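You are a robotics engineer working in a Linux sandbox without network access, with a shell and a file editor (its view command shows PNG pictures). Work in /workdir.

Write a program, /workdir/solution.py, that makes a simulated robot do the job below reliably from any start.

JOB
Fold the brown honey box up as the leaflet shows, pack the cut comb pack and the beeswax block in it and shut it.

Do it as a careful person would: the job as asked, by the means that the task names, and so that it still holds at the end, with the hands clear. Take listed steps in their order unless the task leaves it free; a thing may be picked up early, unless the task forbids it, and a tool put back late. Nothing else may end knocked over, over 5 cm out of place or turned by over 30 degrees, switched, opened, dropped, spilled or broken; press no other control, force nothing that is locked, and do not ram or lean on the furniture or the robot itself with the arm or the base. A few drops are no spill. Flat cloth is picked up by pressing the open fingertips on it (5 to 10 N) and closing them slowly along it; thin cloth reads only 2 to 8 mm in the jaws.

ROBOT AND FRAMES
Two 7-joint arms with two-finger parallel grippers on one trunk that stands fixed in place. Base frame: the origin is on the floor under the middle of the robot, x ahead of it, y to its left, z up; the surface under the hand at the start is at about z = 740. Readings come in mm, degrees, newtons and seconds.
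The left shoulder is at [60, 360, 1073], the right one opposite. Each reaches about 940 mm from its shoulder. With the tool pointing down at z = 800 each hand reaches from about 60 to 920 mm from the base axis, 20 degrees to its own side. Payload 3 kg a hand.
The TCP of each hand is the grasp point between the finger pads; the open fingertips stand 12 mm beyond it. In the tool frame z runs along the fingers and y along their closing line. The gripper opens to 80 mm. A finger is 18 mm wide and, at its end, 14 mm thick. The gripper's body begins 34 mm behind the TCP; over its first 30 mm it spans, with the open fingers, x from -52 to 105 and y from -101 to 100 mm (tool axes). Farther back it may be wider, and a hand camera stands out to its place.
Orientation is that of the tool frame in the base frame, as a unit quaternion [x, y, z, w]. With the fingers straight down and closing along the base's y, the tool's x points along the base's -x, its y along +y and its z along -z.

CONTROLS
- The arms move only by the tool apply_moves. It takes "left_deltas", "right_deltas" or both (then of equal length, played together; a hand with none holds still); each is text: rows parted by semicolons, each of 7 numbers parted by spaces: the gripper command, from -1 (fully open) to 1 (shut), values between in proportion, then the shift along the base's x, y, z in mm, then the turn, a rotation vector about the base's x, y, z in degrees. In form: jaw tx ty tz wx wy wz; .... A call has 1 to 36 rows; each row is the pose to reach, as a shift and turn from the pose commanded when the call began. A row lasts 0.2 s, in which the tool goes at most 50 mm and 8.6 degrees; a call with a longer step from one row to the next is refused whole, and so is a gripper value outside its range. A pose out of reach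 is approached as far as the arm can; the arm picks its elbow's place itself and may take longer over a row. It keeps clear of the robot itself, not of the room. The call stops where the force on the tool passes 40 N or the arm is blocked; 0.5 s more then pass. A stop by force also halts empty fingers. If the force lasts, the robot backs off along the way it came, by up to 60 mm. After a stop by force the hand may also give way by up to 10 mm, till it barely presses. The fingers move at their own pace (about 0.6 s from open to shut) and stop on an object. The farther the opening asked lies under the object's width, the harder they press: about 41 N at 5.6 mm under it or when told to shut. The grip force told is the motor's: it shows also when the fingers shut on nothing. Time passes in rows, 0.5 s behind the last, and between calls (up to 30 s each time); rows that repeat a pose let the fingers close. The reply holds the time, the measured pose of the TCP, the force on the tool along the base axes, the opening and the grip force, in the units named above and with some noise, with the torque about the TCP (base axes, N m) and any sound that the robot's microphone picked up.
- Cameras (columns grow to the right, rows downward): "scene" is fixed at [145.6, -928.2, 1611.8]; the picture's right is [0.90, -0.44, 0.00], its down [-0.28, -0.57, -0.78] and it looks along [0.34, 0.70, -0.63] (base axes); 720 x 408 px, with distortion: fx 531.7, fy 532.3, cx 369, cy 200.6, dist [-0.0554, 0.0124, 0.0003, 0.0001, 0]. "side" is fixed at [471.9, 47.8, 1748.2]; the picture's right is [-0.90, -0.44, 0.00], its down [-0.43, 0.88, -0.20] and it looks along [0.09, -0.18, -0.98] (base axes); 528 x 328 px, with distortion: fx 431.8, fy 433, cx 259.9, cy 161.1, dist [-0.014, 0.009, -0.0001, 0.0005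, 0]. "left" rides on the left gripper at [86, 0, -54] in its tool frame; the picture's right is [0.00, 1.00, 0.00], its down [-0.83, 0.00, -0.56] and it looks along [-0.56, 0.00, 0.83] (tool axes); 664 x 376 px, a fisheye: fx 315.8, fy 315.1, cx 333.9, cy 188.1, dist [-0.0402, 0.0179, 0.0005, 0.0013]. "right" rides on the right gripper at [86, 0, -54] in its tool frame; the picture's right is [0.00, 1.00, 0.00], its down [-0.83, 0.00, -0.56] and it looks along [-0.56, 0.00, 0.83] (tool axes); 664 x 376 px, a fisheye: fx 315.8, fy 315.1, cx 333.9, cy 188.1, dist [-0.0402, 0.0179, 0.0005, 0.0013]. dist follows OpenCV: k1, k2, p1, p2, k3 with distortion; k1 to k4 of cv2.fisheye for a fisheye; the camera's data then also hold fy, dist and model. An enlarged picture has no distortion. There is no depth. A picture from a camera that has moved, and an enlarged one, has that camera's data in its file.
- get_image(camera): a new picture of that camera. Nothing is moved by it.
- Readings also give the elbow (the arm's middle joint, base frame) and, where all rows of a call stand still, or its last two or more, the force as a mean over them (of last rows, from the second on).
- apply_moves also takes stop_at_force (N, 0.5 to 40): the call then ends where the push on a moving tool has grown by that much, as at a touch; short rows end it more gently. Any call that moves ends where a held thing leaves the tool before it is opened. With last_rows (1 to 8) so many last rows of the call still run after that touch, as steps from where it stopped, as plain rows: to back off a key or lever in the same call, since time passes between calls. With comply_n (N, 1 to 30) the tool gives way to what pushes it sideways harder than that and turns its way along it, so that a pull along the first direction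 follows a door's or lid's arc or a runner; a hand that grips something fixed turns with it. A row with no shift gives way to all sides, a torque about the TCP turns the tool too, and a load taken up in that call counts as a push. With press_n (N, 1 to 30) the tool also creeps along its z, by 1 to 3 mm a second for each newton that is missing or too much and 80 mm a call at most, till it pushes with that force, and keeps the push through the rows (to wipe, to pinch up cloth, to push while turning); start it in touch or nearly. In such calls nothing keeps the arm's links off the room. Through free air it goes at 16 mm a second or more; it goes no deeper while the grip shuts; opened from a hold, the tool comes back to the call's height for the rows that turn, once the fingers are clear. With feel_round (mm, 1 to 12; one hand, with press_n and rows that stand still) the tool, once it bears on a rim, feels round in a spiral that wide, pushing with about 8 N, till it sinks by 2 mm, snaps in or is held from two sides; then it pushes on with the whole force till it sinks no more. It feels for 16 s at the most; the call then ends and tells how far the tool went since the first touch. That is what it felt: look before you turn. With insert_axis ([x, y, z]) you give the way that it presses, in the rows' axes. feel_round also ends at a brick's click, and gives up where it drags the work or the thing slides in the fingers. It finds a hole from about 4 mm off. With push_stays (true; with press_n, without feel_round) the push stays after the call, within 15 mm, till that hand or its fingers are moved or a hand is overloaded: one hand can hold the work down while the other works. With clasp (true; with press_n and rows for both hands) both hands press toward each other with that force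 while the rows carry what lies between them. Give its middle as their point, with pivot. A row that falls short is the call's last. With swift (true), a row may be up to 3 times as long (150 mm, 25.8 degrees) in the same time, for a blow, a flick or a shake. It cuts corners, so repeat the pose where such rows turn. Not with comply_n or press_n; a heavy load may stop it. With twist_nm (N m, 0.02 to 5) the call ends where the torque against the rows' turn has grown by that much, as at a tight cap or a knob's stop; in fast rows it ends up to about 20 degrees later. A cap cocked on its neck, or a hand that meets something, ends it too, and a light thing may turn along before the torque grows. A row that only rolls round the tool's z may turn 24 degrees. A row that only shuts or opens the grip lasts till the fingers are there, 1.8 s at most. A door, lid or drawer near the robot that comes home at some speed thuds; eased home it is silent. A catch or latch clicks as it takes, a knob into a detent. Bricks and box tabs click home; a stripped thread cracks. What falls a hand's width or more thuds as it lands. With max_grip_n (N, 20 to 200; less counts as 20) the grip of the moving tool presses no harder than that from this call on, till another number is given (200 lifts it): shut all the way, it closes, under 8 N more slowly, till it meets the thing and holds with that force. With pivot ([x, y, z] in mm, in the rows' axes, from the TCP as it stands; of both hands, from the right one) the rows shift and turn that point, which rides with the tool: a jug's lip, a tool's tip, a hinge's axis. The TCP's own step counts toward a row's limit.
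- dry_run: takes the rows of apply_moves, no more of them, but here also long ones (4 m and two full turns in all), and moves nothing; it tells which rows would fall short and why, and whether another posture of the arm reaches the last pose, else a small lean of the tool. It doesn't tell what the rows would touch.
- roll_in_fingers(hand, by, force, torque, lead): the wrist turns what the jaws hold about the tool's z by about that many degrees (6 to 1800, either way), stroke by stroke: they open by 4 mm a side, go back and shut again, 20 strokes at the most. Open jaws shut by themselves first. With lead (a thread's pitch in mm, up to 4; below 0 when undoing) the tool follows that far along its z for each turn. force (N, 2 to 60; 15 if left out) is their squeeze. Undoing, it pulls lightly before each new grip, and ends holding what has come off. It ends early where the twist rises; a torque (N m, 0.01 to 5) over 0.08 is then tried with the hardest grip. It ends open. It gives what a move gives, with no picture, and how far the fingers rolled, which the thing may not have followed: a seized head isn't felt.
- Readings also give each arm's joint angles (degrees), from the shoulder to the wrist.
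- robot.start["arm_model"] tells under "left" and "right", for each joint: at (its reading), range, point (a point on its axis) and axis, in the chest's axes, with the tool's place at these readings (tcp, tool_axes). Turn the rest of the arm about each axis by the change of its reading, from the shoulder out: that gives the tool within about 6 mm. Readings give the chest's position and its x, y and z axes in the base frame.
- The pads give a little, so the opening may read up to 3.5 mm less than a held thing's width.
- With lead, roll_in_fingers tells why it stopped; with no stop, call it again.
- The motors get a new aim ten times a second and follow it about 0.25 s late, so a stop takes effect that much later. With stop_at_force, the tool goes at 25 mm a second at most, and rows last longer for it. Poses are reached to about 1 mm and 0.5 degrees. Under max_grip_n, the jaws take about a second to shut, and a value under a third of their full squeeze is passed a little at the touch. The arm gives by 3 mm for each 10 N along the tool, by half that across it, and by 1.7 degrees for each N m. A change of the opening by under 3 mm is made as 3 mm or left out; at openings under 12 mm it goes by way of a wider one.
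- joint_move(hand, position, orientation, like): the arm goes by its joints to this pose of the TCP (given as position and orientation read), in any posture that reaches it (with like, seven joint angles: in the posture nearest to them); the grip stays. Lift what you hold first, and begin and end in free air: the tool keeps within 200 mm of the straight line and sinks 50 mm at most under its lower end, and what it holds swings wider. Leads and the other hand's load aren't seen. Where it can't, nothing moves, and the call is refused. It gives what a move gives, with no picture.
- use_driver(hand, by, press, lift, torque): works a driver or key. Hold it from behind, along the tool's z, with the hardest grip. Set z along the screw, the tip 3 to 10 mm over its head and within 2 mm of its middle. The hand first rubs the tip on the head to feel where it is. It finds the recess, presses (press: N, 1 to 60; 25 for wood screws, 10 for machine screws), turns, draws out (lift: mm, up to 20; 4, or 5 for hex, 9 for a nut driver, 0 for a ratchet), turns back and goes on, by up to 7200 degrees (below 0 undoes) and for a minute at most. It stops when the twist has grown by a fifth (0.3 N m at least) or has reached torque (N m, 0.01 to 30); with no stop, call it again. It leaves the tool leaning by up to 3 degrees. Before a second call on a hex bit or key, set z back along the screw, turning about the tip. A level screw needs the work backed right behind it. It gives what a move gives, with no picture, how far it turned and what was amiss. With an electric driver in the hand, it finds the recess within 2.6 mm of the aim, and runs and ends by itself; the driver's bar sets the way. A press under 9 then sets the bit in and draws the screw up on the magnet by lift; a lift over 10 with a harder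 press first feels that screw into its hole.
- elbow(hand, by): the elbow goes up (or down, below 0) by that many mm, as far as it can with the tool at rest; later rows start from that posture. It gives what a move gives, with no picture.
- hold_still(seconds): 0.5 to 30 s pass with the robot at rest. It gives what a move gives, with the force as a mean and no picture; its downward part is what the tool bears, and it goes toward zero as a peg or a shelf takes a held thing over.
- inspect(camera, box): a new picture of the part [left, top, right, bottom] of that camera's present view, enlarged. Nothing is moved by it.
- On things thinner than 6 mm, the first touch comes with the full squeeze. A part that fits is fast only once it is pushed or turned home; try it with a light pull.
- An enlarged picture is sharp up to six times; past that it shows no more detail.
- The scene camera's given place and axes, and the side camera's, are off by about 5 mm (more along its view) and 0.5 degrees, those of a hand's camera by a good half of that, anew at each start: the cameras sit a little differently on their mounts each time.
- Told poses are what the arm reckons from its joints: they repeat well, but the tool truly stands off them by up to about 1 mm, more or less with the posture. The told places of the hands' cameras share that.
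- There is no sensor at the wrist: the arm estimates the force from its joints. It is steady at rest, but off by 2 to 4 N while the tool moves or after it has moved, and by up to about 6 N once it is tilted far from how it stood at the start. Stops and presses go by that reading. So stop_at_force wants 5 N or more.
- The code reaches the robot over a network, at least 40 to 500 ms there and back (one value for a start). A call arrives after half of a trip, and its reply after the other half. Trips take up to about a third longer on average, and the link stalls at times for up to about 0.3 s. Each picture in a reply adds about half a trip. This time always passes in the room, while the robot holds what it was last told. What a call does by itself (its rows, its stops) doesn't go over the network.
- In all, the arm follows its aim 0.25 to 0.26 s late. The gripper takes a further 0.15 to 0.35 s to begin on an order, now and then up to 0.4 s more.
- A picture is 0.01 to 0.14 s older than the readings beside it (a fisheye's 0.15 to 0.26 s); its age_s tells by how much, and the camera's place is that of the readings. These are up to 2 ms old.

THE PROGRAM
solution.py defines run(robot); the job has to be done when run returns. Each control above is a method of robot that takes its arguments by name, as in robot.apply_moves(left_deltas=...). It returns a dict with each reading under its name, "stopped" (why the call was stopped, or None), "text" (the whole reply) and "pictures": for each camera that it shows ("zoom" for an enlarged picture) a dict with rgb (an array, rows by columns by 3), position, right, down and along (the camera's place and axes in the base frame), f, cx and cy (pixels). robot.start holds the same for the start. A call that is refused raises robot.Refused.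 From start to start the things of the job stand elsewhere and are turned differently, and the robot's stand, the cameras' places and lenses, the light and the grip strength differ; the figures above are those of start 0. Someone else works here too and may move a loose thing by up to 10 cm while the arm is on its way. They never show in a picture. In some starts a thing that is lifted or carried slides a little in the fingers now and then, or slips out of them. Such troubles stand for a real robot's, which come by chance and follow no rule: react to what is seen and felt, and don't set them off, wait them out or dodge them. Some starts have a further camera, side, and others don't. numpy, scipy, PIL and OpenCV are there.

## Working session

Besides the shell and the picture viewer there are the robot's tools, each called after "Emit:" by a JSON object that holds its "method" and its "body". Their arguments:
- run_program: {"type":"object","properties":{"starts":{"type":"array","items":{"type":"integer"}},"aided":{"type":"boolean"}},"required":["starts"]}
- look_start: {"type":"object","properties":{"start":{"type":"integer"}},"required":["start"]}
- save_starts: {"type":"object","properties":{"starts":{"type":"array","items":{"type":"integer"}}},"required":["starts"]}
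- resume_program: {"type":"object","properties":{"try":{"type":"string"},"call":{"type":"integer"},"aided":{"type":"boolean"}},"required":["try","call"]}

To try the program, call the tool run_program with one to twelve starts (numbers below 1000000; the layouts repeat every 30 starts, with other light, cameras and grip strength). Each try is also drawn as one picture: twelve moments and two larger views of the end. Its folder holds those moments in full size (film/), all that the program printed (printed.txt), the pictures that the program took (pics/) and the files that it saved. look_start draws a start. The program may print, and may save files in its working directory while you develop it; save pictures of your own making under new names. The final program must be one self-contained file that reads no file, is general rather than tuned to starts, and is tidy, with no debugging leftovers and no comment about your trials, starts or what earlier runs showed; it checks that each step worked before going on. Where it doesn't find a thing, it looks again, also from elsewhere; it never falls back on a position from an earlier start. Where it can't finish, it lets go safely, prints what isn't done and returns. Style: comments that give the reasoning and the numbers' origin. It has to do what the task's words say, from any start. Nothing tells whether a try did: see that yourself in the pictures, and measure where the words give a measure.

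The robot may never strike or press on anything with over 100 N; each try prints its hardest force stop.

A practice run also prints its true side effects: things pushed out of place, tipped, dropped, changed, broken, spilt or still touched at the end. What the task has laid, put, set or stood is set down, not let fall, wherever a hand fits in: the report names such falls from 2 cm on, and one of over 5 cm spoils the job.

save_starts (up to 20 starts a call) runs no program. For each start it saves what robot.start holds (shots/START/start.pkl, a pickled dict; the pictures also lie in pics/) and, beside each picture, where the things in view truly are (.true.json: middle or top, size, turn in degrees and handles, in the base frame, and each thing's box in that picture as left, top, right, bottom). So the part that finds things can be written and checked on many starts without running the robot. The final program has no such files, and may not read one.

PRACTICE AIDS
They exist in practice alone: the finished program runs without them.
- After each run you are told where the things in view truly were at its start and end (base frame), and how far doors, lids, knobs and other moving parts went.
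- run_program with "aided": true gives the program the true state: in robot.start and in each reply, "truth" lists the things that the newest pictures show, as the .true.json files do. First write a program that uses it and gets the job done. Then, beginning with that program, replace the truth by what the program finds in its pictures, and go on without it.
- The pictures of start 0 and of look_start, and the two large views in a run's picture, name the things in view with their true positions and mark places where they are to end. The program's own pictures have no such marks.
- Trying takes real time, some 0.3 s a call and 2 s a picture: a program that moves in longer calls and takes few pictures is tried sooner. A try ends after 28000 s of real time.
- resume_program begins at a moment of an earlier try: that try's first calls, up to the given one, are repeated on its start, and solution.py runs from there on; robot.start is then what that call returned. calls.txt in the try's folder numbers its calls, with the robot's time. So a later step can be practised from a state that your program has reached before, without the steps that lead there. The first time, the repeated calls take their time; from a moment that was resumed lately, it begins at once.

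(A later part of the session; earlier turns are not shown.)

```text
truly, at the end (base frame, mm): brown honey box middle [474.0, -48.0, 741.0], turned 0.0 degrees; cut comb pack middle [438.0, -43.0, 753.0], turned -89.0 degrees; brown honey box inside top [474.0, -46.0, 743.0], turned 0.0 degrees; beeswax block middle [496.0, -43.0, 751.0], turned 89.0 degrees; brown honey box wall top middle [474.0, -107.0, 785.0], turned to 80.7 degrees (shut 90.0, open 0.0); brown honey box left front ear middle [424.0, -106.0, 763.0], turned to 89.5 degrees (shut 90.0, open 0.0); brown honey box front wall middle [474.0, -110.0, 763.0], turned to 89.4 degrees (shut 90.0, open 0.0); brown honey box inner wall middle [474.0, -103.0, 764.0], turned to 98.2 degrees (shut 90.0, open 0.0); brown honey box lid flap middle [474.0, -98.0, 766.0], turned to 86.0 degrees (shut 90.0, open 0.0); brown honey box right front ear middle [524.0, -107.0, 763.0], turned to 89.5 degrees (shut 90.0, open 0.0); brown honey box lid middle [474.0, -41.0, 784.0], turned to 93.5 degrees (shut 90.0, open 0.0); brown honey box left side middle [397.0, -48.0, 763.0], turned to 89.5 degrees (shut 90.0, open 0.0); brown honey box left lid wing middle [403.0, -43.0, 768.0], turned to 93.3 degrees (shut 90.0, open 0.0); brown honey box right lid wing middle [546.0, -43.0, 768.0], turned to 90.3 degrees (shut 90.0, open 0.0); brown honey box right side middle [551.0, -48.0, 763.0], turned to 89.5 degrees (shut 90.0, open 0.0); brown honey box left back ear middle [422.0, 11.0, 763.0], turned to 89.3 degrees (shut 90.0, open 0.0)
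truly, parts that move: brown honey box left lid wing turns from 90 (shut) to 0 (open) degrees: 0 at the start, 0 to 159.6 on the way, 93.3 at the end; brown honey box lid flap turns from 90 (shut) to 0 (open) degrees: 0 at the start, 0 to 121 on the way, 86 at the end; brown honey box lid turns from 90 (shut) to 0 (open) degrees: -0 at the start, -0.2 to 93.5 on the way, 93.5 at the end; brown honey box left back ear turns from 90 (shut) to 0 (open) degrees: 0 at the start, -29.3 to 144.5 on the way, 89.3 at the end; brown honey box back wall turns from 90 (shut) to 0 (open) degrees: -0 at the start, -1.2 to 90.6 on the way, 87.1 at the end; brown honey box left front ear turns from 90 (shut) to 0 (open) degrees: -0 at the start, -28.7 to 144.5 on the way, 89.5 at the end; brown honey box right lid wing turns from 90 (shut) to 0 (open) degrees: 0 at the start, 0 to 156.3 on the way, 90.3 at the end; brown honey box left side turns from 90 (shut) to 0 (open) degrees: 0 at the start, 0 to 148.8 on the way, 89.5 at the end
locking the front wall: stopped in row 1 (right hand): the force on the tool passed its limit at 40 N (the readings are from after the stop); the commanded pose is now the measured one
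The box is folded, packed and shut.

start 55: the program ran to its end; ended at 1257 s after 579 calls; force stops 0; side effects: none; picture: runs/061_start55/film.png
truly, at the start (base frame, mm): brown honey box middle [587.0, -10.0, 741.0], turned -165.0 degrees; cut comb pack middle [478.0, 308.0, 750.0], turned 175.0 degrees; brown honey box inside top [587.0, -12.0, 743.0], turned -165.0 degrees; beeswax block middle [414.0, -60.0, 748.0], turned -66.0 degrees; brown honey box lid flap middle [649.0, -236.0, 741.0], turned to 0.0 degrees (shut 90.0, open 0.0); brown honey box right lid wing middle [546.0, -191.0, 741.0], turned to 0.0 degrees (shut 90.0, open 0.0); brown honey box lid middle [630.0, -165.0, 741.0], turned to -0.0 degrees (shut 90.0, open 0.0); brown honey box right back ear middle [515.0, -116.0, 741.0], turned to 0.0 degrees (shut 90.0, open 0.0); brown honey box inner wall middle [551.0, 118.0, 741.0], turned to 0.0 degrees (shut 90.0, open 0.0); brown honey box back wall middle [609.0, -90.0, 741.0], turned to -0.0 degrees (shut 90.0, open 0.0); brown honey box left lid wing middle [715.0, -145.0, 741.0], turned to 0.0 degrees (shut 90.0, open 0.0); brown honey box wall top middle [558.0, 94.0, 741.0], turned to -0.0 degrees (shut 90.0, open 0.0); brown honey box front wall middle [565.0, 70.0, 741.0], turned to -0.0 degrees (shut 90.0, open 0.0); brown honey box left front ear middle [659.0, 98.0, 741.0], turned to -0.0 degrees (shut 90.0, open 0.0); brown honey box left back ear middle [703.0, -63.0, 741.0], turned to 0.0 degrees (shut 90.0, open 0.0); brown honey box right front ear middle [470.0, 46.0, 741.0], turned to -0.0 degrees (shut 90.0, open 0.0)
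truly, at the end (base frame, mm): brown honey box middle [501.0, -55.0, 741.0], turned 0.0 degrees; cut comb pack middle [463.0, -54.0, 753.0], turned 93.0 degrees; brown honey box inside top [501.0, -53.0, 743.0], turned 0.0 degrees; beeswax block middle [523.0, -50.0, 751.0], turned -89.0 degrees; brown honey box wall top middle [501.0, -113.0, 785.0], turned to 85.8 degrees (shut 90.0, open 0.0); brown honey box left front ear middle [452.0, -113.0, 763.0], turned to 89.5 degrees (shut 90.0, open 0.0); brown honey box front wall middle [501.0, -116.0, 763.0], turned to 89.3 degrees (shut 90.0, open 0.0); brown honey box inner wall middle [501.0, -109.0, 764.0], turned to 93.2 degrees (shut 90.0, open 0.0); brown honey box lid flap middle [501.0, -105.0, 763.0], turned to 84.3 degrees (shut 90.0, open 0.0); brown honey box right front ear middle [551.0, -113.0, 763.0], turned to 89.5 degrees (shut 90.0, open 0.0); brown honey box left side middle [424.0, -55.0, 763.0], turned to 89.7 degrees (shut 90.0, open 0.0); brown honey box left lid wing middle [429.0, -50.0, 766.0], turned to 92.3 degrees (shut 90.0, open 0.0); brown honey box lid middle [501.0, -48.0, 782.0], turned to 95.2 degrees (shut 90.0, open 0.0); brown honey box right side middle [577.0, -54.0, 763.0], turned to 89.7 degrees (shut 90.0, open 0.0); brown honey box right lid wing middle [573.0, -49.0, 766.0], turned to 87.5 degrees (shut 90.0, open 0.0); brown honey box left back ear middle [448.0, 4.0, 763.0], turned to 89.3 degrees (shut 90.0, open 0.0)
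truly, parts that move: brown honey box lid flap turns from 90 (shut) to 0 (open) degrees: 0 at the start, 0 to 126.1 on the way, 84.3 at the end; brown honey box right lid wing turns from 90 (shut) to 0 (open) degrees: 0 at the start, 0 to 159.4 on the way, 87.5 at the end; brown honey box lid turns from 90 (shut) to 0 (open) degrees: -0 at the start, -0.1 to 95.3 on the way, 95.2 at the end; brown honey box right back ear turns from 90 (shut) to 0 (open) degrees: 0 at the start, -25.5 to 137.5 on the way, 89.3 at the end; brown honey box inner wall turns from 90 (shut) to 0 (open) degrees: 0 at the start, -0.2 to 120.4 on the way, 93.2 at the end; brown honey box back wall turns from 90 (shut) to 0 (open) degrees: -0 at the start, -0.3 to 87.8 on the way, 87.2 at the end; brown honey box left lid wing turns from 90 (shut) to 0 (open) degrees: 0 at the start, 0 to 161.9 on the way, 92.3 at the end; brown honey box wall top turns from 90 (shut) to 0 (open) degrees: -0 at the start, -0.5 to 87.6 on the way, 85.8 at the end
The box is folded, packed and shut.

start 56: the program ran to its end; ended at 149 s after 99 calls; force stops 1, the hardest at 40 N; side effects: none; picture: runs/061_start56/film.png
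truly, at the start (base frame, mm): brown honey box middle [417.0, 133.0, 741.0], turned -59.0 degrees; cut comb pack middle [407.0, 322.0, 750.0], turned -63.0 degrees; brown honey box inside top [419.0, 134.0, 743.0], turned -59.0 degrees; beeswax block middle [304.0, -71.0, 748.0], turned 151.0 degrees; brown honey box left lid wing middle [512.0, 293.0, 741.0], turned to 0.0 degrees (shut 90.0, open 0.0); brown honey box left back ear middle [437.0, 259.0, 741.0], turned to 0.0 degrees (shut 90.0, open 0.0); brown honey box left side middle [366.0, 217.0, 741.0], turned to 0.0 degrees (shut 90.0, open 0.0); leaflet middle [822.0, 22.0, 873.0], turned -86.0 degrees; brown honey box lid middle [555.0, 217.0, 741.0], turned to -0.0 degrees (shut 90.0, open 0.0); brown honey box back wall middle [488.0, 176.0, 741.0], turned to -0.0 degrees (shut 90.0, open 0.0); brown honey box lid flap middle [618.0, 255.0, 741.0], turned to 0.0 degrees (shut 90.0, open 0.0); brown honey box right back ear middle [539.0, 92.0, 741.0], turned to 0.0 degrees (shut 90.0, open 0.0); brown honey box right lid wing middle [603.0, 143.0, 741.0], turned to 0.0 degrees (shut 90.0, open 0.0); brown honey box left front ear middle [293.0, 172.0, 741.0], turned to -0.0 degrees (shut 90.0, open 0.0); brown honey box right side middle [468.0, 49.0, 741.0], turned to 0.0 degrees (shut 90.0, open 0.0); brown honey box front wall middle [346.0, 89.0, 741.0], turned to -0.0 degrees (shut 90.0, open 0.0)
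truly, at the end (base frame, mm): brown honey box middle [427.0, 121.0, 741.0], turned -58.0 degrees; cut comb pack middle [405.0, -400.0, 750.0], turned -90.0 degrees; brown honey box inside top [428.0, 122.0, 743.0], turned -58.0 degrees; beeswax block middle [536.0, -401.0, 748.0], turned 90.0 degrees; brown honey box left side middle [375.0, 204.0, 746.0], turned to 13.0 degrees (shut 90.0, open 0.0); brown honey box left back ear middle [445.0, 248.0, 746.0], turned to 0.1 degrees (shut 90.0, open 0.0); brown honey box left front ear middle [303.0, 158.0, 746.0], turned to 0.0 degrees (shut 90.0, open 0.0); brown honey box back wall middle [497.0, 166.0, 742.0], turned to 0.0 degrees (shut 90.0, open 0.0); brown honey box front wall middle [356.0, 77.0, 742.0], turned to 0.3 degrees (shut 90.0, open 0.0); brown honey box wall top middle [335.0, 64.0, 742.0], turned to -0.0 degrees (shut 90.0, open 0.0); brown honey box inner wall middle [315.0, 51.0, 742.0], turned to -0.0 degrees (shut 90.0, open 0.0); brown honey box left lid wing middle [519.0, 283.0, 742.0], turned to -0.0 degrees (shut 90.0, open 0.0); brown honey box lid middle [564.0, 207.0, 742.0], turned to -0.0 degrees (shut 90.0, open 0.0); brown honey box right side middle [479.0, 38.0, 742.0], turned to 0.1 degrees (shut 90.0, open 0.0); brown honey box right back ear middle [549.0, 82.0, 742.0], turned to 0.1 degrees (shut 90.0, open 0.0); brown honey box right front ear middle [407.0, -7.0, 742.0], turned to 0.2 degrees (shut 90.0, open 0.0)
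truly, parts that move: brown honey box left lid wing turns from 90 (shut) to 0 (open) degrees: 0 at the start, 0 to 0 on the way, -0 at the end; brown honey box left back ear turns from 90 (shut) to 0 (open) degrees: 0 at the start, 0 to 0.1 on the way, 0.1 at the end; brown honey box left side turns from 90 (shut) to 0 (open) degrees: 0 at the start, 0 to 30.2 on the way, 13 at the end; brown honey box lid turns from 90 (shut) to 0 (open) degrees: -0 at the start, -0 to -0 on the way, -0 at the end; brown honey box back wall turns from 90 (shut) to 0 (open) degrees: -0 at the start, -0 to 0.1 on the way, 0 at the end; brown honey box lid flap turns from 90 (shut) to 0 (open) degrees: 0 at the start, 0 to 0 on the way, 0 at the end; brown honey box right back ear turns from 90 (shut) to 0 (open) degrees: 0 at the start, 0 to 0.1 on the way, 0.1 at the end; brown honey box right lid wing turns from 90 (shut) to 0 (open) degrees: 0 at the start, 0 to 0 on the way, -0 at the end
lifting the left side: stopped in row 1 (right hand): the force on the tool passed its limit at 40 N (the readings are from after the stop); the commanded pose is now the measured one
bringing the blank to the work place: a hand is caught
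Stopped: a hand is caught. Not done: clear the work place, fold the sides up, fold the ears in, roll and lock the front wall, crease the wings and the flap, raise the back wall, pack the goods, shut the lid.
The hands could not be drawn clear: a hand is caught.

start 57: the program ran to its end; ended at 1163 s after 527 calls; force stops 0; side effects: none; picture: runs/061_start57/film.png
truly, at the start (base frame, mm): brown honey box middle [550.0, -29.0, 741.0], turned -54.0 degrees; cut comb pack middle [577.0, 223.0, 750.0], turned -73.0 degrees; brown honey box inside top [552.0, -28.0, 743.0], turned -54.0 degrees; beeswax block middle [454.0, -324.0, 748.0], turned 49.0 degrees; brown honey box right front ear middle [539.0, -158.0, 741.0], turned to -0.0 degrees (shut 90.0, open 0.0); brown honey box left lid wing middle [632.0, 139.0, 741.0], turned to 0.0 degrees (shut 90.0, open 0.0); brown honey box right side middle [608.0, -108.0, 741.0], turned to 0.0 degrees (shut 90.0, open 0.0); brown honey box left back ear middle [560.0, 99.0, 741.0], turned to 0.0 degrees (shut 90.0, open 0.0); brown honey box inner wall middle [443.0, -107.0, 741.0], turned to 0.0 degrees (shut 90.0, open 0.0); brown honey box wall top middle [463.0, -92.0, 741.0], turned to -0.0 degrees (shut 90.0, open 0.0); brown honey box lid flap middle [740.0, 109.0, 741.0], turned to 0.0 degrees (shut 90.0, open 0.0); brown honey box front wall middle [483.0, -78.0, 741.0], turned to -0.0 degrees (shut 90.0, open 0.0); brown honey box lid middle [681.0, 66.0, 741.0], turned to -0.0 degrees (shut 90.0, open 0.0); brown honey box back wall middle [618.0, 20.0, 741.0], turned to -0.0 degrees (shut 90.0, open 0.0); brown honey box left side middle [493.0, 51.0, 741.0], turned to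 0.0 degrees (shut 90.0, open 0.0); brown honey box right back ear middle [675.0, -60.0, 741.0], turned to 0.0 degrees (shut 90.0, open 0.0)
truly, at the end (base frame, mm): brown honey box middle [478.0, -56.0, 741.0], turned -1.0 degrees; cut comb pack middle [441.0, -53.0, 753.0], turned -90.0 degrees; brown honey box inside top [478.0, -55.0, 743.0], turned -1.0 degrees; beeswax block middle [500.0, -52.0, 751.0], turned 89.0 degrees; brown honey box wall top middle [478.0, -115.0, 785.0], turned to 86.1 degrees (shut 90.0, open 0.0); brown honey box left front ear middle [428.0, -114.0, 763.0], turned to 89.5 degrees (shut 90.0, open 0.0); brown honey box front wall middle [478.0, -118.0, 763.0], turned to 89.3 degrees (shut 90.0, open 0.0); brown honey box inner wall middle [478.0, -111.0, 764.0], turned to 92.9 degrees (shut 90.0, open 0.0); brown honey box lid flap middle [478.0, -107.0, 767.0], turned to 86.3 degrees (shut 90.0, open 0.0); brown honey box right front ear middle [527.0, -115.0, 763.0], turned to 89.5 degrees (shut 90.0, open 0.0); brown honey box lid middle [478.0, -49.0, 784.0], turned to 93.1 degrees (shut 90.0, open 0.0); brown honey box left lid wing middle [408.0, -51.0, 769.0], turned to 94.8 degrees (shut 90.0, open 0.0); brown honey box left side middle [402.0, -56.0, 763.0], turned to 89.5 degrees (shut 90.0, open 0.0); brown honey box right lid wing middle [550.0, -53.0, 768.0], turned to 90.1 degrees (shut 90.0, open 0.0); brown honey box right side middle [555.0, -57.0, 763.0], turned to 89.5 degrees (shut 90.0, open 0.0); brown honey box left back ear middle [427.0, 3.0, 763.0], turned to 89.3 degrees (shut 90.0, open 0.0)
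truly, parts that move: brown honey box right front ear turns from 90 (shut) to 0 (open) degrees: -0 at the start, -26.3 to 145.5 on the way, 89.5 at the end; brown honey box left lid wing turns from 90 (shut) to 0 (open) degrees: 0 at the start, 0 to 163 on the way, 94.8 at the end; brown honey box right side turns from 90 (shut) to 0 (open) degrees: 0 at the start, 0 to 147.8 on the way, 89.5 at the end; brown honey box left back ear turns from 90 (shut) to 0 (open) degrees: 0 at the start, -28.6 to 142.6 on the way, 89.3 at the end; brown honey box inner wall turns from 90 (shut) to 0 (open) degrees: 0 at the start, -0.3 to 121 on the way, 92.9 at the end; brown honey box wall top turns from 90 (shut) to 0 (open) degrees: -0 at the start, -0.5 to 88 on the way, 86.1 at the end; brown honey box lid flap turns from 90 (shut) to 0 (open) degrees: 0 at the start, 0 to 129.8 on the way, 86.3 at the end; brown honey box front wall turns from 90 (shut) to 0 (open) degrees: -0 at the start, -0 to 96.5 on the way, 89.3 at the end
The box is folded, packed and shut.

start 58: the program ran to its end; ended at 1302 s after 604 calls; force stops 0; side effects: none; picture: runs/061_start58/film.png
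truly, at the start (base frame, mm): brown honey box middle [544.0, -92.0, 741.0], turned 104.0 degrees; cut comb pack middle [515.0, 209.0, 750.0], turned 146.0 degrees; brown honey box inside top [542.0, -92.0, 743.0], turned 104.0 degrees; beeswax block middle [624.0, -321.0, 748.0], turned -73.0 degrees; brown honey box right side middle [520.0, 3.0, 741.0], turned to 0.0 degrees (shut 90.0, open 0.0); brown honey box right front ear middle [602.0, 24.0, 741.0], turned to -0.0 degrees (shut 90.0, open 0.0); brown honey box right back ear middle [440.0, -17.0, 741.0], turned to 0.0 degrees (shut 90.0, open 0.0); brown honey box right lid wing middle [363.0, -47.0, 741.0], turned to 0.0 degrees (shut 90.0, open 0.0); brown honey box left back ear middle [488.0, -207.0, 741.0], turned to 0.0 degrees (shut 90.0, open 0.0); brown honey box front wall middle [625.0, -71.0, 741.0], turned to -0.0 degrees (shut 90.0, open 0.0); brown honey box wall top middle [649.0, -65.0, 741.0], turned to -0.0 degrees (shut 90.0, open 0.0); brown honey box left side middle [568.0, -187.0, 741.0], turned to -0.0 degrees (shut 90.0, open 0.0); brown honey box inner wall middle [673.0, -59.0, 741.0], turned to 0.0 degrees (shut 90.0, open 0.0); brown honey box back wall middle [463.0, -112.0, 741.0], turned to -0.0 degrees (shut 90.0, open 0.0); brown honey box left lid wing middle [407.0, -217.0, 741.0], turned to 0.0 degrees (shut 90.0, open 0.0); brown honey box left front ear middle [651.0, -166.0, 741.0], turned to -0.0 degrees (shut 90.0, open 0.0)
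truly, at the end (base frame, mm): brown honey box middle [541.0, -64.0, 741.0], turned 0.0 degrees; cut comb pack middle [504.0, -61.0, 753.0], turned 91.0 degrees; brown honey box inside top [541.0, -62.0, 743.0], turned 0.0 degrees; beeswax block middle [563.0, -59.0, 751.0], turned -90.0 degrees; brown honey box left front ear middle [492.0, -122.0, 763.0], turned to 89.5 degrees (shut 90.0, open 0.0); brown honey box wall top middle [541.0, -122.0, 785.0], turned to 85.6 degrees (shut 90.0, open 0.0); brown honey box front wall middle [541.0, -125.0, 763.0], turned to 89.3 degrees (shut 90.0, open 0.0); brown honey box inner wall middle [541.0, -118.0, 764.0], turned to 93.4 degrees (shut 90.0, open 0.0); brown honey box lid flap middle [541.0, -114.0, 763.0], turned to 84.5 degrees (shut 90.0, open 0.0); brown honey box right front ear middle [591.0, -122.0, 763.0], turned to 89.5 degrees (shut 90.0, open 0.0); brown honey box left side middle [464.0, -64.0, 763.0], turned to 89.6 degrees (shut 90.0, open 0.0); brown honey box left lid wing middle [470.0, -59.0, 766.0], turned to 94.8 degrees (shut 90.0, open 0.0); brown honey box lid middle [541.0, -57.0, 782.0], turned to 95.1 degrees (shut 90.0, open 0.0); brown honey box right lid wing middle [612.0, -58.0, 766.0], turned to 94.5 degrees (shut 90.0, open 0.0); brown honey box right side middle [618.0, -63.0, 763.0], turned to 89.6 degrees (shut 90.0, open 0.0); brown honey box left back ear middle [489.0, -5.0, 763.0], turned to 89.3 degrees (shut 90.0, open 0.0)
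truly, parts that move: brown honey box right side turns from 90 (shut) to 0 (open) degrees: 0 at the start, 0 to 147.7 on the way, 89.6 at the end; brown honey box right front ear turns from 90 (shut) to 0 (open) degrees: -0 at the start, -26.1 to 142.3 on the way, 89.5 at the end; brown honey box right back ear turns from 90 (shut) to 0 (open) degrees: 0 at the start, -26.5 to 141.5 on the way, 89.3 at the end; brown honey box right lid wing turns from 90 (shut) to 0 (open) degrees: 0 at the start, 0 to 163.7 on the way, 94.5 at the end; brown honey box left back ear turns from 90 (shut) to 0 (open) degrees: 0 at the start, -28.9 to 143.2 on the way, 89.3 at the end; brown honey box front wall turns from 90 (shut) to 0 (open) degrees: -0 at the start, -0.1 to 96.2 on the way, 89.3 at the end; brown honey box wall top turns from 90 (shut) to 0 (open) degrees: -0 at the start, -0.5 to 87.5 on the way, 85.6 at the end; brown honey box left side turns from 90 (shut) to 0 (open) degrees: -0 at the start, -0 to 148.7 on the way, 89.6 at the end
The box is folded, packed and shut.

start 59: the program ran to its end; ended at 1005 s after 408 calls; force stops 0; side effects: none; picture: runs/061_start59/film.png
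truly, at the start (base frame, mm): brown honey box middle [600.0, -17.0, 741.0], turned -74.0 degrees; cut comb pack middle [606.0, 234.0, 750.0], turned -32.0 degrees; brown honey box inside top [602.0, -17.0, 743.0], turned -74.0 degrees; beeswax block middle [471.0, -196.0, 748.0], turned 176.0 degrees; brown honey box right front ear middle [544.0, -135.0, 741.0], turned to -0.0 degrees (shut 90.0, open 0.0); brown honey box inner wall middle [472.0, -53.0, 741.0], turned to 0.0 degrees (shut 90.0, open 0.0); brown honey box wall top middle [496.0, -47.0, 741.0], turned to -0.0 degrees (shut 90.0, open 0.0); brown honey box front wall middle [520.0, -40.0, 741.0], turned to -0.0 degrees (shut 90.0, open 0.0); brown honey box right side middle [627.0, -112.0, 741.0], turned to 0.0 degrees (shut 90.0, open 0.0); brown honey box left side middle [574.0, 77.0, 741.0], turned to 0.0 degrees (shut 90.0, open 0.0); brown honey box left front ear middle [492.0, 54.0, 741.0], turned to -0.0 degrees (shut 90.0, open 0.0); brown honey box right back ear middle [706.0, -89.0, 741.0], turned to 0.0 degrees (shut 90.0, open 0.0); brown honey box left back ear middle [653.0, 99.0, 741.0], turned to 0.0 degrees (shut 90.0, open 0.0); brown honey box back wall middle [680.0, 5.0, 741.0], turned to -0.0 degrees (shut 90.0, open 0.0); brown honey box left lid wing middle [734.0, 111.0, 741.0], turned to 0.0 degrees (shut 90.0, open 0.0)
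truly, at the end (base frame, mm): brown honey box middle [544.0, -27.0, 741.0], turned 0.0 degrees; cut comb pack middle [470.0, -401.0, 750.0], turned -89.0 degrees; brown honey box inside top [544.0, -25.0, 743.0], turned 0.0 degrees; beeswax block middle [600.0, -402.0, 748.0], turned -90.0 degrees; brown honey box lid flap middle [543.0, 208.0, 742.0], turned to 0.1 degrees (shut 90.0, open 0.0); brown honey box left lid wing middle [455.0, 137.0, 742.0], turned to 0.1 degrees (shut 90.0, open 0.0); brown honey box inner wall middle [544.0, -154.0, 756.0], turned to 39.3 degrees (shut 90.0, open 0.0); brown honey box left front ear middle [491.0, -89.0, 766.0], turned to 83.1 degrees (shut 90.0, open 0.0); brown honey box lid middle [543.0, 134.0, 742.0], turned to -0.1 degrees (shut 90.0, open 0.0); brown honey box wall top middle [544.0, -135.0, 742.0], turned to 1.4 degrees (shut 90.0, open 0.0); brown honey box front wall middle [544.0, -110.0, 742.0], turned to 0.0 degrees (shut 90.0, open 0.0); brown honey box right front ear middle [596.0, -88.0, 766.0], turned to 82.9 degrees (shut 90.0, open 0.0); brown honey box left back ear middle [488.0, 38.0, 766.0], turned to 74.6 degrees (shut 90.0, open 0.0); brown honey box right lid wing middle [631.0, 137.0, 742.0], turned to 0.2 degrees (shut 90.0, open 0.0); brown honey box left side middle [464.0, -27.0, 763.0], turned to 82.7 degrees (shut 90.0, open 0.0); brown honey box back wall middle [543.0, 56.0, 742.0], turned to 0.1 degrees (shut 90.0, open 0.0)
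truly, parts that move: brown honey box right front ear turns from 90 (shut) to 0 (open) degrees: -0 at the start, -24.4 to 144.9 on the way, 82.9 at the end; brown honey box inner wall turns from 90 (shut) to 0 (open) degrees: 0 at the start, -0.2 to 64.2 on the way, 39.3 at the end; brown honey box wall top turns from 90 (shut) to 0 (open) degrees: -0 at the start, -0.4 to 11.8 on the way, 1.4 at the end; brown honey box front wall turns from 90 (shut) to 0 (open) degrees: -0 at the start, -0.1 to 0.6 on the way, 0 at the end; brown honey box right side turns from 90 (shut) to 0 (open) degrees: 0 at the start, 0 to 147.1 on the way, 82.8 at the end; brown honey box left side turns from 90 (shut) to 0 (open) degrees: 0 at the start, 0 to 148.6 on the way, 82.7 at the end; brown honey box left front ear turns from 90 (shut) to 0 (open) degrees: -0 at the start, -27.9 to 144.8 on the way, 83.1 at the end; brown honey box right back ear turns from 90 (shut) to 0 (open) degrees: 0 at the start, -24.8 to 142.1 on the way, 74.3 at the end
Stopped: no success with locking the front wall. Not done: roll and lock the front wall, crease the wings and the flap, raise the back wall, pack the goods, shut the lid.

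start 43: the program ran to its end; ended at 1401 s after 584 calls; force stops 2, the hardest at 40 N; side effects: none; picture: runs/061_start43/film.png
truly, at the start (base frame, mm): brown honey box middle [464.0, 21.0, 741.0], turned -169.0 degrees; cut comb pack middle [510.0, 227.0, 750.0], turned 134.0 degrees; brown honey box inside top [465.0, 19.0, 743.0], turned -169.0 degrees; beeswax block middle [393.0, -244.0, 748.0], turned -38.0 degrees; brown honey box inner wall middle [439.0, 151.0, 741.0], turned to 0.0 degrees (shut 90.0, open 0.0); brown honey box left front ear middle [544.0, 124.0, 741.0], turned to -0.0 degrees (shut 90.0, open 0.0); brown honey box wall top middle [444.0, 127.0, 741.0], turned to -0.0 degrees (shut 90.0, open 0.0); brown honey box lid flap middle [509.0, -209.0, 741.0], turned to 0.0 degrees (shut 90.0, open 0.0); brown honey box front wall middle [449.0, 103.0, 741.0], turned to -0.0 degrees (shut 90.0, open 0.0); leaflet middle [778.0, -125.0, 873.0], turned -104.0 degrees; brown honey box left lid wing middle [582.0, -123.0, 741.0], turned to 0.0 degrees (shut 90.0, open 0.0); brown honey box lid middle [495.0, -137.0, 741.0], turned to -0.0 degrees (shut 90.0, open 0.0); brown honey box right front ear middle [352.0, 86.0, 741.0], turned to -0.0 degrees (shut 90.0, open 0.0); brown honey box left side middle [561.0, 40.0, 741.0], turned to 0.0 degrees (shut 90.0, open 0.0); brown honey box right lid wing middle [410.0, -157.0, 741.0], turned to 0.0 degrees (shut 90.0, open 0.0); brown honey box left back ear middle [576.0, -41.0, 741.0], turned to 0.0 degrees (shut 90.0, open 0.0)
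truly, at the end (base frame, mm): brown honey box middle [468.0, -60.0, 741.0], turned 1.0 degrees; cut comb pack middle [430.0, -57.0, 753.0], turned 91.0 degrees; brown honey box inside top [468.0, -58.0, 743.0], turned 1.0 degrees; beeswax block middle [489.0, -61.0, 751.0], turned -90.0 degrees; brown honey box wall top middle [469.0, -118.0, 785.0], turned to 85.3 degrees (shut 90.0, open 0.0); brown honey box left front ear middle [419.0, -119.0, 763.0], turned to 89.5 degrees (shut 90.0, open 0.0); brown honey box front wall middle [469.0, -122.0, 763.0], turned to 89.3 degrees (shut 90.0, open 0.0); brown honey box inner wall middle [468.0, -115.0, 764.0], turned to 93.7 degrees (shut 90.0, open 0.0); brown honey box lid flap middle [468.0, -110.0, 763.0], turned to 84.5 degrees (shut 90.0, open 0.0); brown honey box right front ear middle [518.0, -117.0, 763.0], turned to 89.5 degrees (shut 90.0, open 0.0); brown honey box lid middle [467.0, -53.0, 782.0], turned to 95.1 degrees (shut 90.0, open 0.0); brown honey box left side middle [391.0, -61.0, 763.0], turned to 89.8 degrees (shut 90.0, open 0.0); brown honey box left lid wing middle [396.0, -56.0, 766.0], turned to 93.6 degrees (shut 90.0, open 0.0); brown honey box right side middle [544.0, -58.0, 763.0], turned to 89.7 degrees (shut 90.0, open 0.0); brown honey box right lid wing middle [540.0, -53.0, 766.0], turned to 88.0 degrees (shut 90.0, open 0.0); brown honey box left back ear middle [414.0, -2.0, 763.0], turned to 89.3 degrees (shut 90.0, open 0.0)
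truly, parts that move: brown honey box inner wall turns from 90 (shut) to 0 (open) degrees: 0 at the start, -0.3 to 121.4 on the way, 93.7 at the end; brown honey box left front ear turns from 90 (shut) to 0 (open) degrees: -0 at the start, -33.3 to 144.7 on the way, 89.5 at the end; brown honey box wall top turns from 90 (shut) to 0 (open) degrees: -0 at the start, -0.5 to 87.3 on the way, 85.3 at the end; brown honey box lid flap turns from 90 (shut) to 0 (open) degrees: 0 at the start, 0 to 129.3 on the way, 84.5 at the end; brown honey box front wall turns from 90 (shut) to 0 (open) degrees: -0 at the start, -0.1 to 93.6 on the way, 89.3 at the end; brown honey box left lid wing turns from 90 (shut) to 0 (open) degrees: 0 at the start, 0 to 163.6 on the way, 93.6 at the end; brown honey box lid turns from 90 (shut) to 0 (open) degrees: -0 at the start, -0.1 to 95.1 on the way, 95.1 at the end; brown honey box right front ear turns from 90 (shut) to 0 (open) degrees: -0 at the start, -27.4 to 143.8 on the way, 89.5 at the end
lifting the right side: stopped in row 22 (right hand): the force on the tool passed its limit at 40 N (the readings are from after the stop); the commanded pose is now the measured one
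folding the left side: stopped in row 2 (left hand): the force on the tool passed its limit at 40 N (the readings are from after the stop); the commanded pose is now the measured one
locking the front wall: right hand out of reach, approached as far as the arm can: row 1 (row 1: the arm would meet the other arm; short by 4.0 mm and 0.0 degrees)
The box is folded, packed and shut.

start 31: the program ran to its end; ended at 1213 s after 573 calls; force stops 0; side effects: none; picture: runs/061_start31/film.png
truly, at the start (base frame, mm): brown honey box middle [507.0, 99.0, 741.0], turned -113.0 degrees; cut comb pack middle [499.0, 313.0, 750.0], turned -132.0 degrees; brown honey box inside top [508.0, 98.0, 743.0], turned -113.0 degrees; beeswax block middle [479.0, -99.0, 748.0], turned -107.0 degrees; brown honey box right back ear middle [544.0, -24.0, 741.0], turned to 0.0 degrees (shut 90.0, open 0.0); brown honey box right lid wing middle [622.0, -47.0, 741.0], turned to 0.0 degrees (shut 90.0, open 0.0); brown honey box right side middle [468.0, 9.0, 741.0], turned to 0.0 degrees (shut 90.0, open 0.0); brown honey box left front ear middle [468.0, 222.0, 741.0], turned to -0.0 degrees (shut 90.0, open 0.0); brown honey box left side middle [546.0, 189.0, 741.0], turned to 0.0 degrees (shut 90.0, open 0.0); brown honey box right front ear middle [390.0, 43.0, 741.0], turned to -0.0 degrees (shut 90.0, open 0.0); brown honey box wall top middle [408.0, 142.0, 741.0], turned to -0.0 degrees (shut 90.0, open 0.0); brown honey box front wall middle [430.0, 132.0, 741.0], turned to -0.0 degrees (shut 90.0, open 0.0); brown honey box inner wall middle [385.0, 151.0, 741.0], turned to 0.0 degrees (shut 90.0, open 0.0); brown honey box back wall middle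 [583.0, 65.0, 741.0], turned to -0.0 degrees (shut 90.0, open 0.0); brown honey box lid middle [655.0, 34.0, 741.0], turned to -0.0 degrees (shut 90.0, open 0.0); brown honey box left back ear middle [622.0, 155.0, 741.0], turned to 0.0 degrees (shut 90.0, open 0.0)
truly, at the end (base frame, mm): brown honey box middle [481.0, -63.0, 741.0], turned -1.0 degrees; cut comb pack middle [443.0, -58.0, 753.0], turned -91.0 degrees; brown honey box inside top [481.0, -61.0, 743.0], turned -1.0 degrees; beeswax block middle [502.0, -61.0, 751.0], turned -92.0 degrees; brown honey box wall top middle [480.0, -121.0, 785.0], turned to 85.9 degrees (shut 90.0, open 0.0); brown honey box left front ear middle [431.0, -120.0, 763.0], turned to 89.5 degrees (shut 90.0, open 0.0); brown honey box front wall middle [480.0, -125.0, 763.0], turned to 89.3 degrees (shut 90.0, open 0.0); brown honey box inner wall middle [480.0, -117.0, 764.0], turned to 93.2 degrees (shut 90.0, open 0.0); brown honey box lid flap middle [480.0, -113.0, 762.0], turned to 84.0 degrees (shut 90.0, open 0.0); brown honey box right front ear middle [530.0, -122.0, 763.0], turned to 89.5 degrees (shut 90.0, open 0.0); brown honey box lid middle [481.0, -56.0, 782.0], turned to 95.5 degrees (shut 90.0, open 0.0); brown honey box left side middle [405.0, -62.0, 763.0], turned to 89.8 degrees (shut 90.0, open 0.0); brown honey box left lid wing middle [410.0, -57.0, 766.0], turned to 92.5 degrees (shut 90.0, open 0.0); brown honey box right side middle [558.0, -64.0, 763.0], turned to 89.7 degrees (shut 90.0, open 0.0); brown honey box right lid wing middle [554.0, -59.0, 766.0], turned to 87.5 degrees (shut 90.0, open 0.0); brown honey box left back ear middle [430.0, -3.0, 763.0], turned to 89.3 degrees (shut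 90.0, open 0.0)
truly, parts that move: brown honey box right back ear turns from 90 (shut) to 0 (open) degrees: 0 at the start, -27.6 to 146.9 on the way, 89.3 at the end; brown honey box right lid wing turns from 90 (shut) to 0 (open) degrees: 0 at the start, 0 to 157.1 on the way, 87.5 at the end; brown honey box right side turns from 90 (shut) to 0 (open) degrees: 0 at the start, 0 to 148 on the way, 89.7 at the end; brown honey box left front ear turns from 90 (shut) to 0 (open) degrees: -0 at the start, -28.2 to 152.1 on the way, 89.5 at the end; brown honey box left side turns from 90 (shut) to 0 (open) degrees: 0 at the start, 0 to 148.7 on the way, 89.8 at the end; brown honey box right front ear turns from 90 (shut) to 0 (open) degrees: -0 at the start, -27.1 to 143.6 on the way, 89.5 at the end; brown honey box wall top turns from 90 (shut) to 0 (open) degrees: -0 at the start, -0.4 to 87.9 on the way, 85.9 at the end; brown honey box front wall turns from 90 (shut) to 0 (open) degrees: -0 at the start, -0.1 to 97.3 on the way, 89.3 at the end
The box is folded, packed and shut.

start 32: the program ran to its end; ended at 1375 s after 622 calls; force stops 2, the hardest at 40 N; side effects: none; picture: runs/061_start32/film.png
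truly, at the start (base frame, mm): brown honey box middle [577.0, -33.0, 741.0], turned -58.0 degrees; cut comb pack middle [516.0, 313.0, 750.0], turned -32.0 degrees; brown honey box inside top [579.0, -32.0, 743.0], turned -58.0 degrees; beeswax block middle [757.0, -168.0, 748.0], turned -11.0 degrees; brown honey box right front ear middle [556.0, -161.0, 741.0], turned to -0.0 degrees (shut 90.0, open 0.0); brown honey box left back ear middle [596.0, 94.0, 741.0], turned to 0.0 degrees (shut 90.0, open 0.0); brown honey box right side middle [629.0, -116.0, 741.0], turned to 0.0 degrees (shut 90.0, open 0.0); brown honey box left lid wing middle [670.0, 128.0, 741.0], turned to 0.0 degrees (shut 90.0, open 0.0); brown honey box left side middle [526.0, 51.0, 741.0], turned to 0.0 degrees (shut 90.0, open 0.0); brown honey box inner wall middle [465.0, -103.0, 741.0], turned to 0.0 degrees (shut 90.0, open 0.0); brown honey box wall top middle [485.0, -90.0, 741.0], turned to -0.0 degrees (shut 90.0, open 0.0); brown honey box front wall middle [507.0, -77.0, 741.0], turned to -0.0 degrees (shut 90.0, open 0.0); brown honey box right back ear middle [699.0, -72.0, 741.0], turned to 0.0 degrees (shut 90.0, open 0.0); brown honey box lid middle [714.0, 52.0, 741.0], turned to -0.0 degrees (shut 90.0, open 0.0); brown honey box back wall middle [648.0, 11.0, 741.0], turned to -0.0 degrees (shut 90.0, open 0.0); brown honey box lid flap middle [777.0, 91.0, 741.0], turned to 0.0 degrees (shut 90.0, open 0.0)
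truly, at the end (base frame, mm): brown honey box middle [524.0, -62.0, 741.0], turned 1.0 degrees; cut comb pack middle [487.0, -57.0, 753.0], turned -89.0 degrees; brown honey box inside top [524.0, -60.0, 743.0], turned 1.0 degrees; beeswax block middle [545.0, -56.0, 751.0], turned 91.0 degrees; brown honey box wall top middle [525.0, -120.0, 785.0], turned to 84.8 degrees (shut 90.0, open 0.0); brown honey box left front ear middle [475.0, -121.0, 763.0], turned to 89.5 degrees (shut 90.0, open 0.0); brown honey box front wall middle [525.0, -123.0, 763.0], turned to 89.3 degrees (shut 90.0, open 0.0); brown honey box inner wall middle [525.0, -116.0, 764.0], turned to 94.2 degrees (shut 90.0, open 0.0); brown honey box lid flap middle [524.0, -112.0, 767.0], turned to 86.3 degrees (shut 90.0, open 0.0); brown honey box right front ear middle [574.0, -119.0, 763.0], turned to 89.5 degrees (shut 90.0, open 0.0); brown honey box left side middle [447.0, -63.0, 763.0], turned to 89.5 degrees (shut 90.0, open 0.0); brown honey box left lid wing middle [452.0, -58.0, 768.0], turned to 93.2 degrees (shut 90.0, open 0.0); brown honey box lid middle [523.0, -54.0, 784.0], turned to 93.2 degrees (shut 90.0, open 0.0); brown honey box right lid wing middle [596.0, -56.0, 768.0], turned to 89.9 degrees (shut 90.0, open 0.0); brown honey box right side middle [600.0, -60.0, 763.0], turned to 89.5 degrees (shut 90.0, open 0.0); brown honey box left back ear middle [470.0, -4.0, 763.0], turned to 89.3 degrees (shut 90.0, open 0.0)
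truly, parts that move: brown honey box right front ear turns from 90 (shut) to 0 (open) degrees: -0 at the start, -27.8 to 142.2 on the way, 89.5 at the end; brown honey box left back ear turns from 90 (shut) to 0 (open) degrees: 0 at the start, -27.9 to 142 on the way, 89.3 at the end; brown honey box right side turns from 90 (shut) to 0 (open) degrees: 0 at the start, 0 to 148.3 on the way, 89.5 at the end; brown honey box left lid wing turns from 90 (shut) to 0 (open) degrees: 0 at the start, 0 to 159.2 on the way, 93.2 at the end; brown honey box left side turns from 90 (shut) to 0 (open) degrees: 0 at the start, 0 to 148.4 on the way, 89.5 at the end; brown honey box inner wall turns from 90 (shut) to 0 (open) degrees: 0 at the start, -0.2 to 120.9 on the way, 94.2 at the end; brown honey box wall top turns from 90 (shut) to 0 (open) degrees: -0 at the start, -0.5 to 86.7 on the way, 84.8 at the end; brown honey box front wall turns from 90 (shut) to 0 (open) degrees: -0 at the start, -0 to 96.7 on the way, 89.3 at the end
lifting the right side: stopped in row 11 (right hand): the force on the tool passed its limit at 40 N (the readings are from after the stop); the commanded pose is now the measured one
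lifting the right side: stopped in row 10 (right hand): the force on the tool passed its limit at 40 N (the readings are from after the stop); the commanded pose is now the measured one
The box is folded, packed and shut.

start 33: the program ran to its end; ended at 1232 s after 535 calls; force stops 0; side effects: none; picture: runs/061_start33/film.png
truly, at the start (base frame, mm): brown honey box middle [538.0, 86.0, 741.0], turned -99.0 degrees; cut comb pack middle [524.0, 250.0, 750.0], turned -168.0 degrees; brown honey box inside top [539.0, 86.0, 743.0], turned -99.0 degrees; beeswax block middle [471.0, -151.0, 748.0], turned -34.0 degrees; brown honey box left side middle [553.0, 183.0, 741.0], turned to 0.0 degrees (shut 90.0, open 0.0); brown honey box left front ear middle [469.0, 197.0, 741.0], turned to -0.0 degrees (shut 90.0, open 0.0); brown honey box left back ear middle [635.0, 170.0, 741.0], turned to 0.0 degrees (shut 90.0, open 0.0); brown honey box right back ear middle [603.0, -23.0, 741.0], turned to 0.0 degrees (shut 90.0, open 0.0); brown honey box front wall middle [455.0, 100.0, 741.0], turned to -0.0 degrees (shut 90.0, open 0.0); brown honey box wall top middle [431.0, 104.0, 741.0], turned to -0.0 degrees (shut 90.0, open 0.0); brown honey box right lid wing middle [685.0, -26.0, 741.0], turned to 0.0 degrees (shut 90.0, open 0.0); brown honey box right side middle [522.0, -10.0, 741.0], turned to 0.0 degrees (shut 90.0, open 0.0); brown honey box inner wall middle [407.0, 108.0, 741.0], turned to 0.0 degrees (shut 90.0, open 0.0); brown honey box back wall middle [620.0, 73.0, 741.0], turned to -0.0 degrees (shut 90.0, open 0.0); brown honey box left lid wing middle [713.0, 147.0, 741.0], turned to 0.0 degrees (shut 90.0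, open 0.0); brown honey box right front ear middle [438.0, 3.0, 741.0], turned to -0.0 degrees (shut 90.0, open 0.0)
truly, at the end (base frame, mm): brown honey box middle [496.0, -58.0, 741.0], turned -1.0 degrees; cut comb pack middle [460.0, -54.0, 753.0], turned -91.0 degrees; brown honey box inside top [496.0, -56.0, 743.0], turned -1.0 degrees; beeswax block middle [518.0, -53.0, 751.0], turned -91.0 degrees; brown honey box wall top middle [495.0, -117.0, 785.0], turned to 86.0 degrees (shut 90.0, open 0.0); brown honey box left front ear middle [446.0, -116.0, 763.0], turned to 89.5 degrees (shut 90.0, open 0.0); brown honey box front wall middle [495.0, -120.0, 763.0], turned to 89.3 degrees (shut 90.0, open 0.0); brown honey box inner wall middle [495.0, -113.0, 764.0], turned to 93.0 degrees (shut 90.0, open 0.0); brown honey box lid flap middle [495.0, -108.0, 767.0], turned to 86.2 degrees (shut 90.0, open 0.0); brown honey box right front ear middle [545.0, -117.0, 763.0], turned to 89.5 degrees (shut 90.0, open 0.0); brown honey box left side middle [419.0, -57.0, 763.0], turned to 89.5 degrees (shut 90.0, open 0.0); brown honey box left lid wing middle [425.0, -52.0, 768.0], turned to 93.5 degrees (shut 90.0, open 0.0); brown honey box lid middle [496.0, -51.0, 784.0], turned to 93.3 degrees (shut 90.0, open 0.0); brown honey box right lid wing middle [568.0, -55.0, 768.0], turned to 89.9 degrees (shut 90.0, open 0.0); brown honey box right side middle [573.0, -59.0, 763.0], turned to 89.5 degrees (shut 90.0, open 0.0); brown honey box left back ear middle [445.0, 1.0, 763.0], turned to 89.3 degrees (shut 90.0, open 0.0)
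truly, parts that move: brown honey box left side turns from 90 (shut) to 0 (open) degrees: 0 at the start, 0 to 148.9 on the way, 89.5 at the end; brown honey box left front ear turns from 90 (shut) to 0 (open) degrees: -0 at the start, -28.8 to 146 on the way, 89.5 at the end; brown honey box left back ear turns from 90 (shut) to 0 (open) degrees: 0 at the start, -29.5 to 144.6 on the way, 89.3 at the end; brown honey box right back ear turns from 90 (shut) to 0 (open) degrees: 0 at the start, -25.4 to 140 on the way, 89.3 at the end; brown honey box front wall turns from 90 (shut) to 0 (open) degrees: -0 at the start, -0 to 95.4 on the way, 89.3 at the end; brown honey box wall top turns from 90 (shut) to 0 (open) degrees: -0 at the start, -0.5 to 87.8 on the way, 86 at the end; brown honey box right lid wing turns from 90 (shut) to 0 (open) degrees: 0 at the start, 0 to 162.9 on the way, 89.9 at the end; brown honey box right side turns from 90 (shut) to 0 (open) degrees: 0 at the start, 0 to 147.3 on the way, 89.5 at the end
The box is folded, packed and shut.
```

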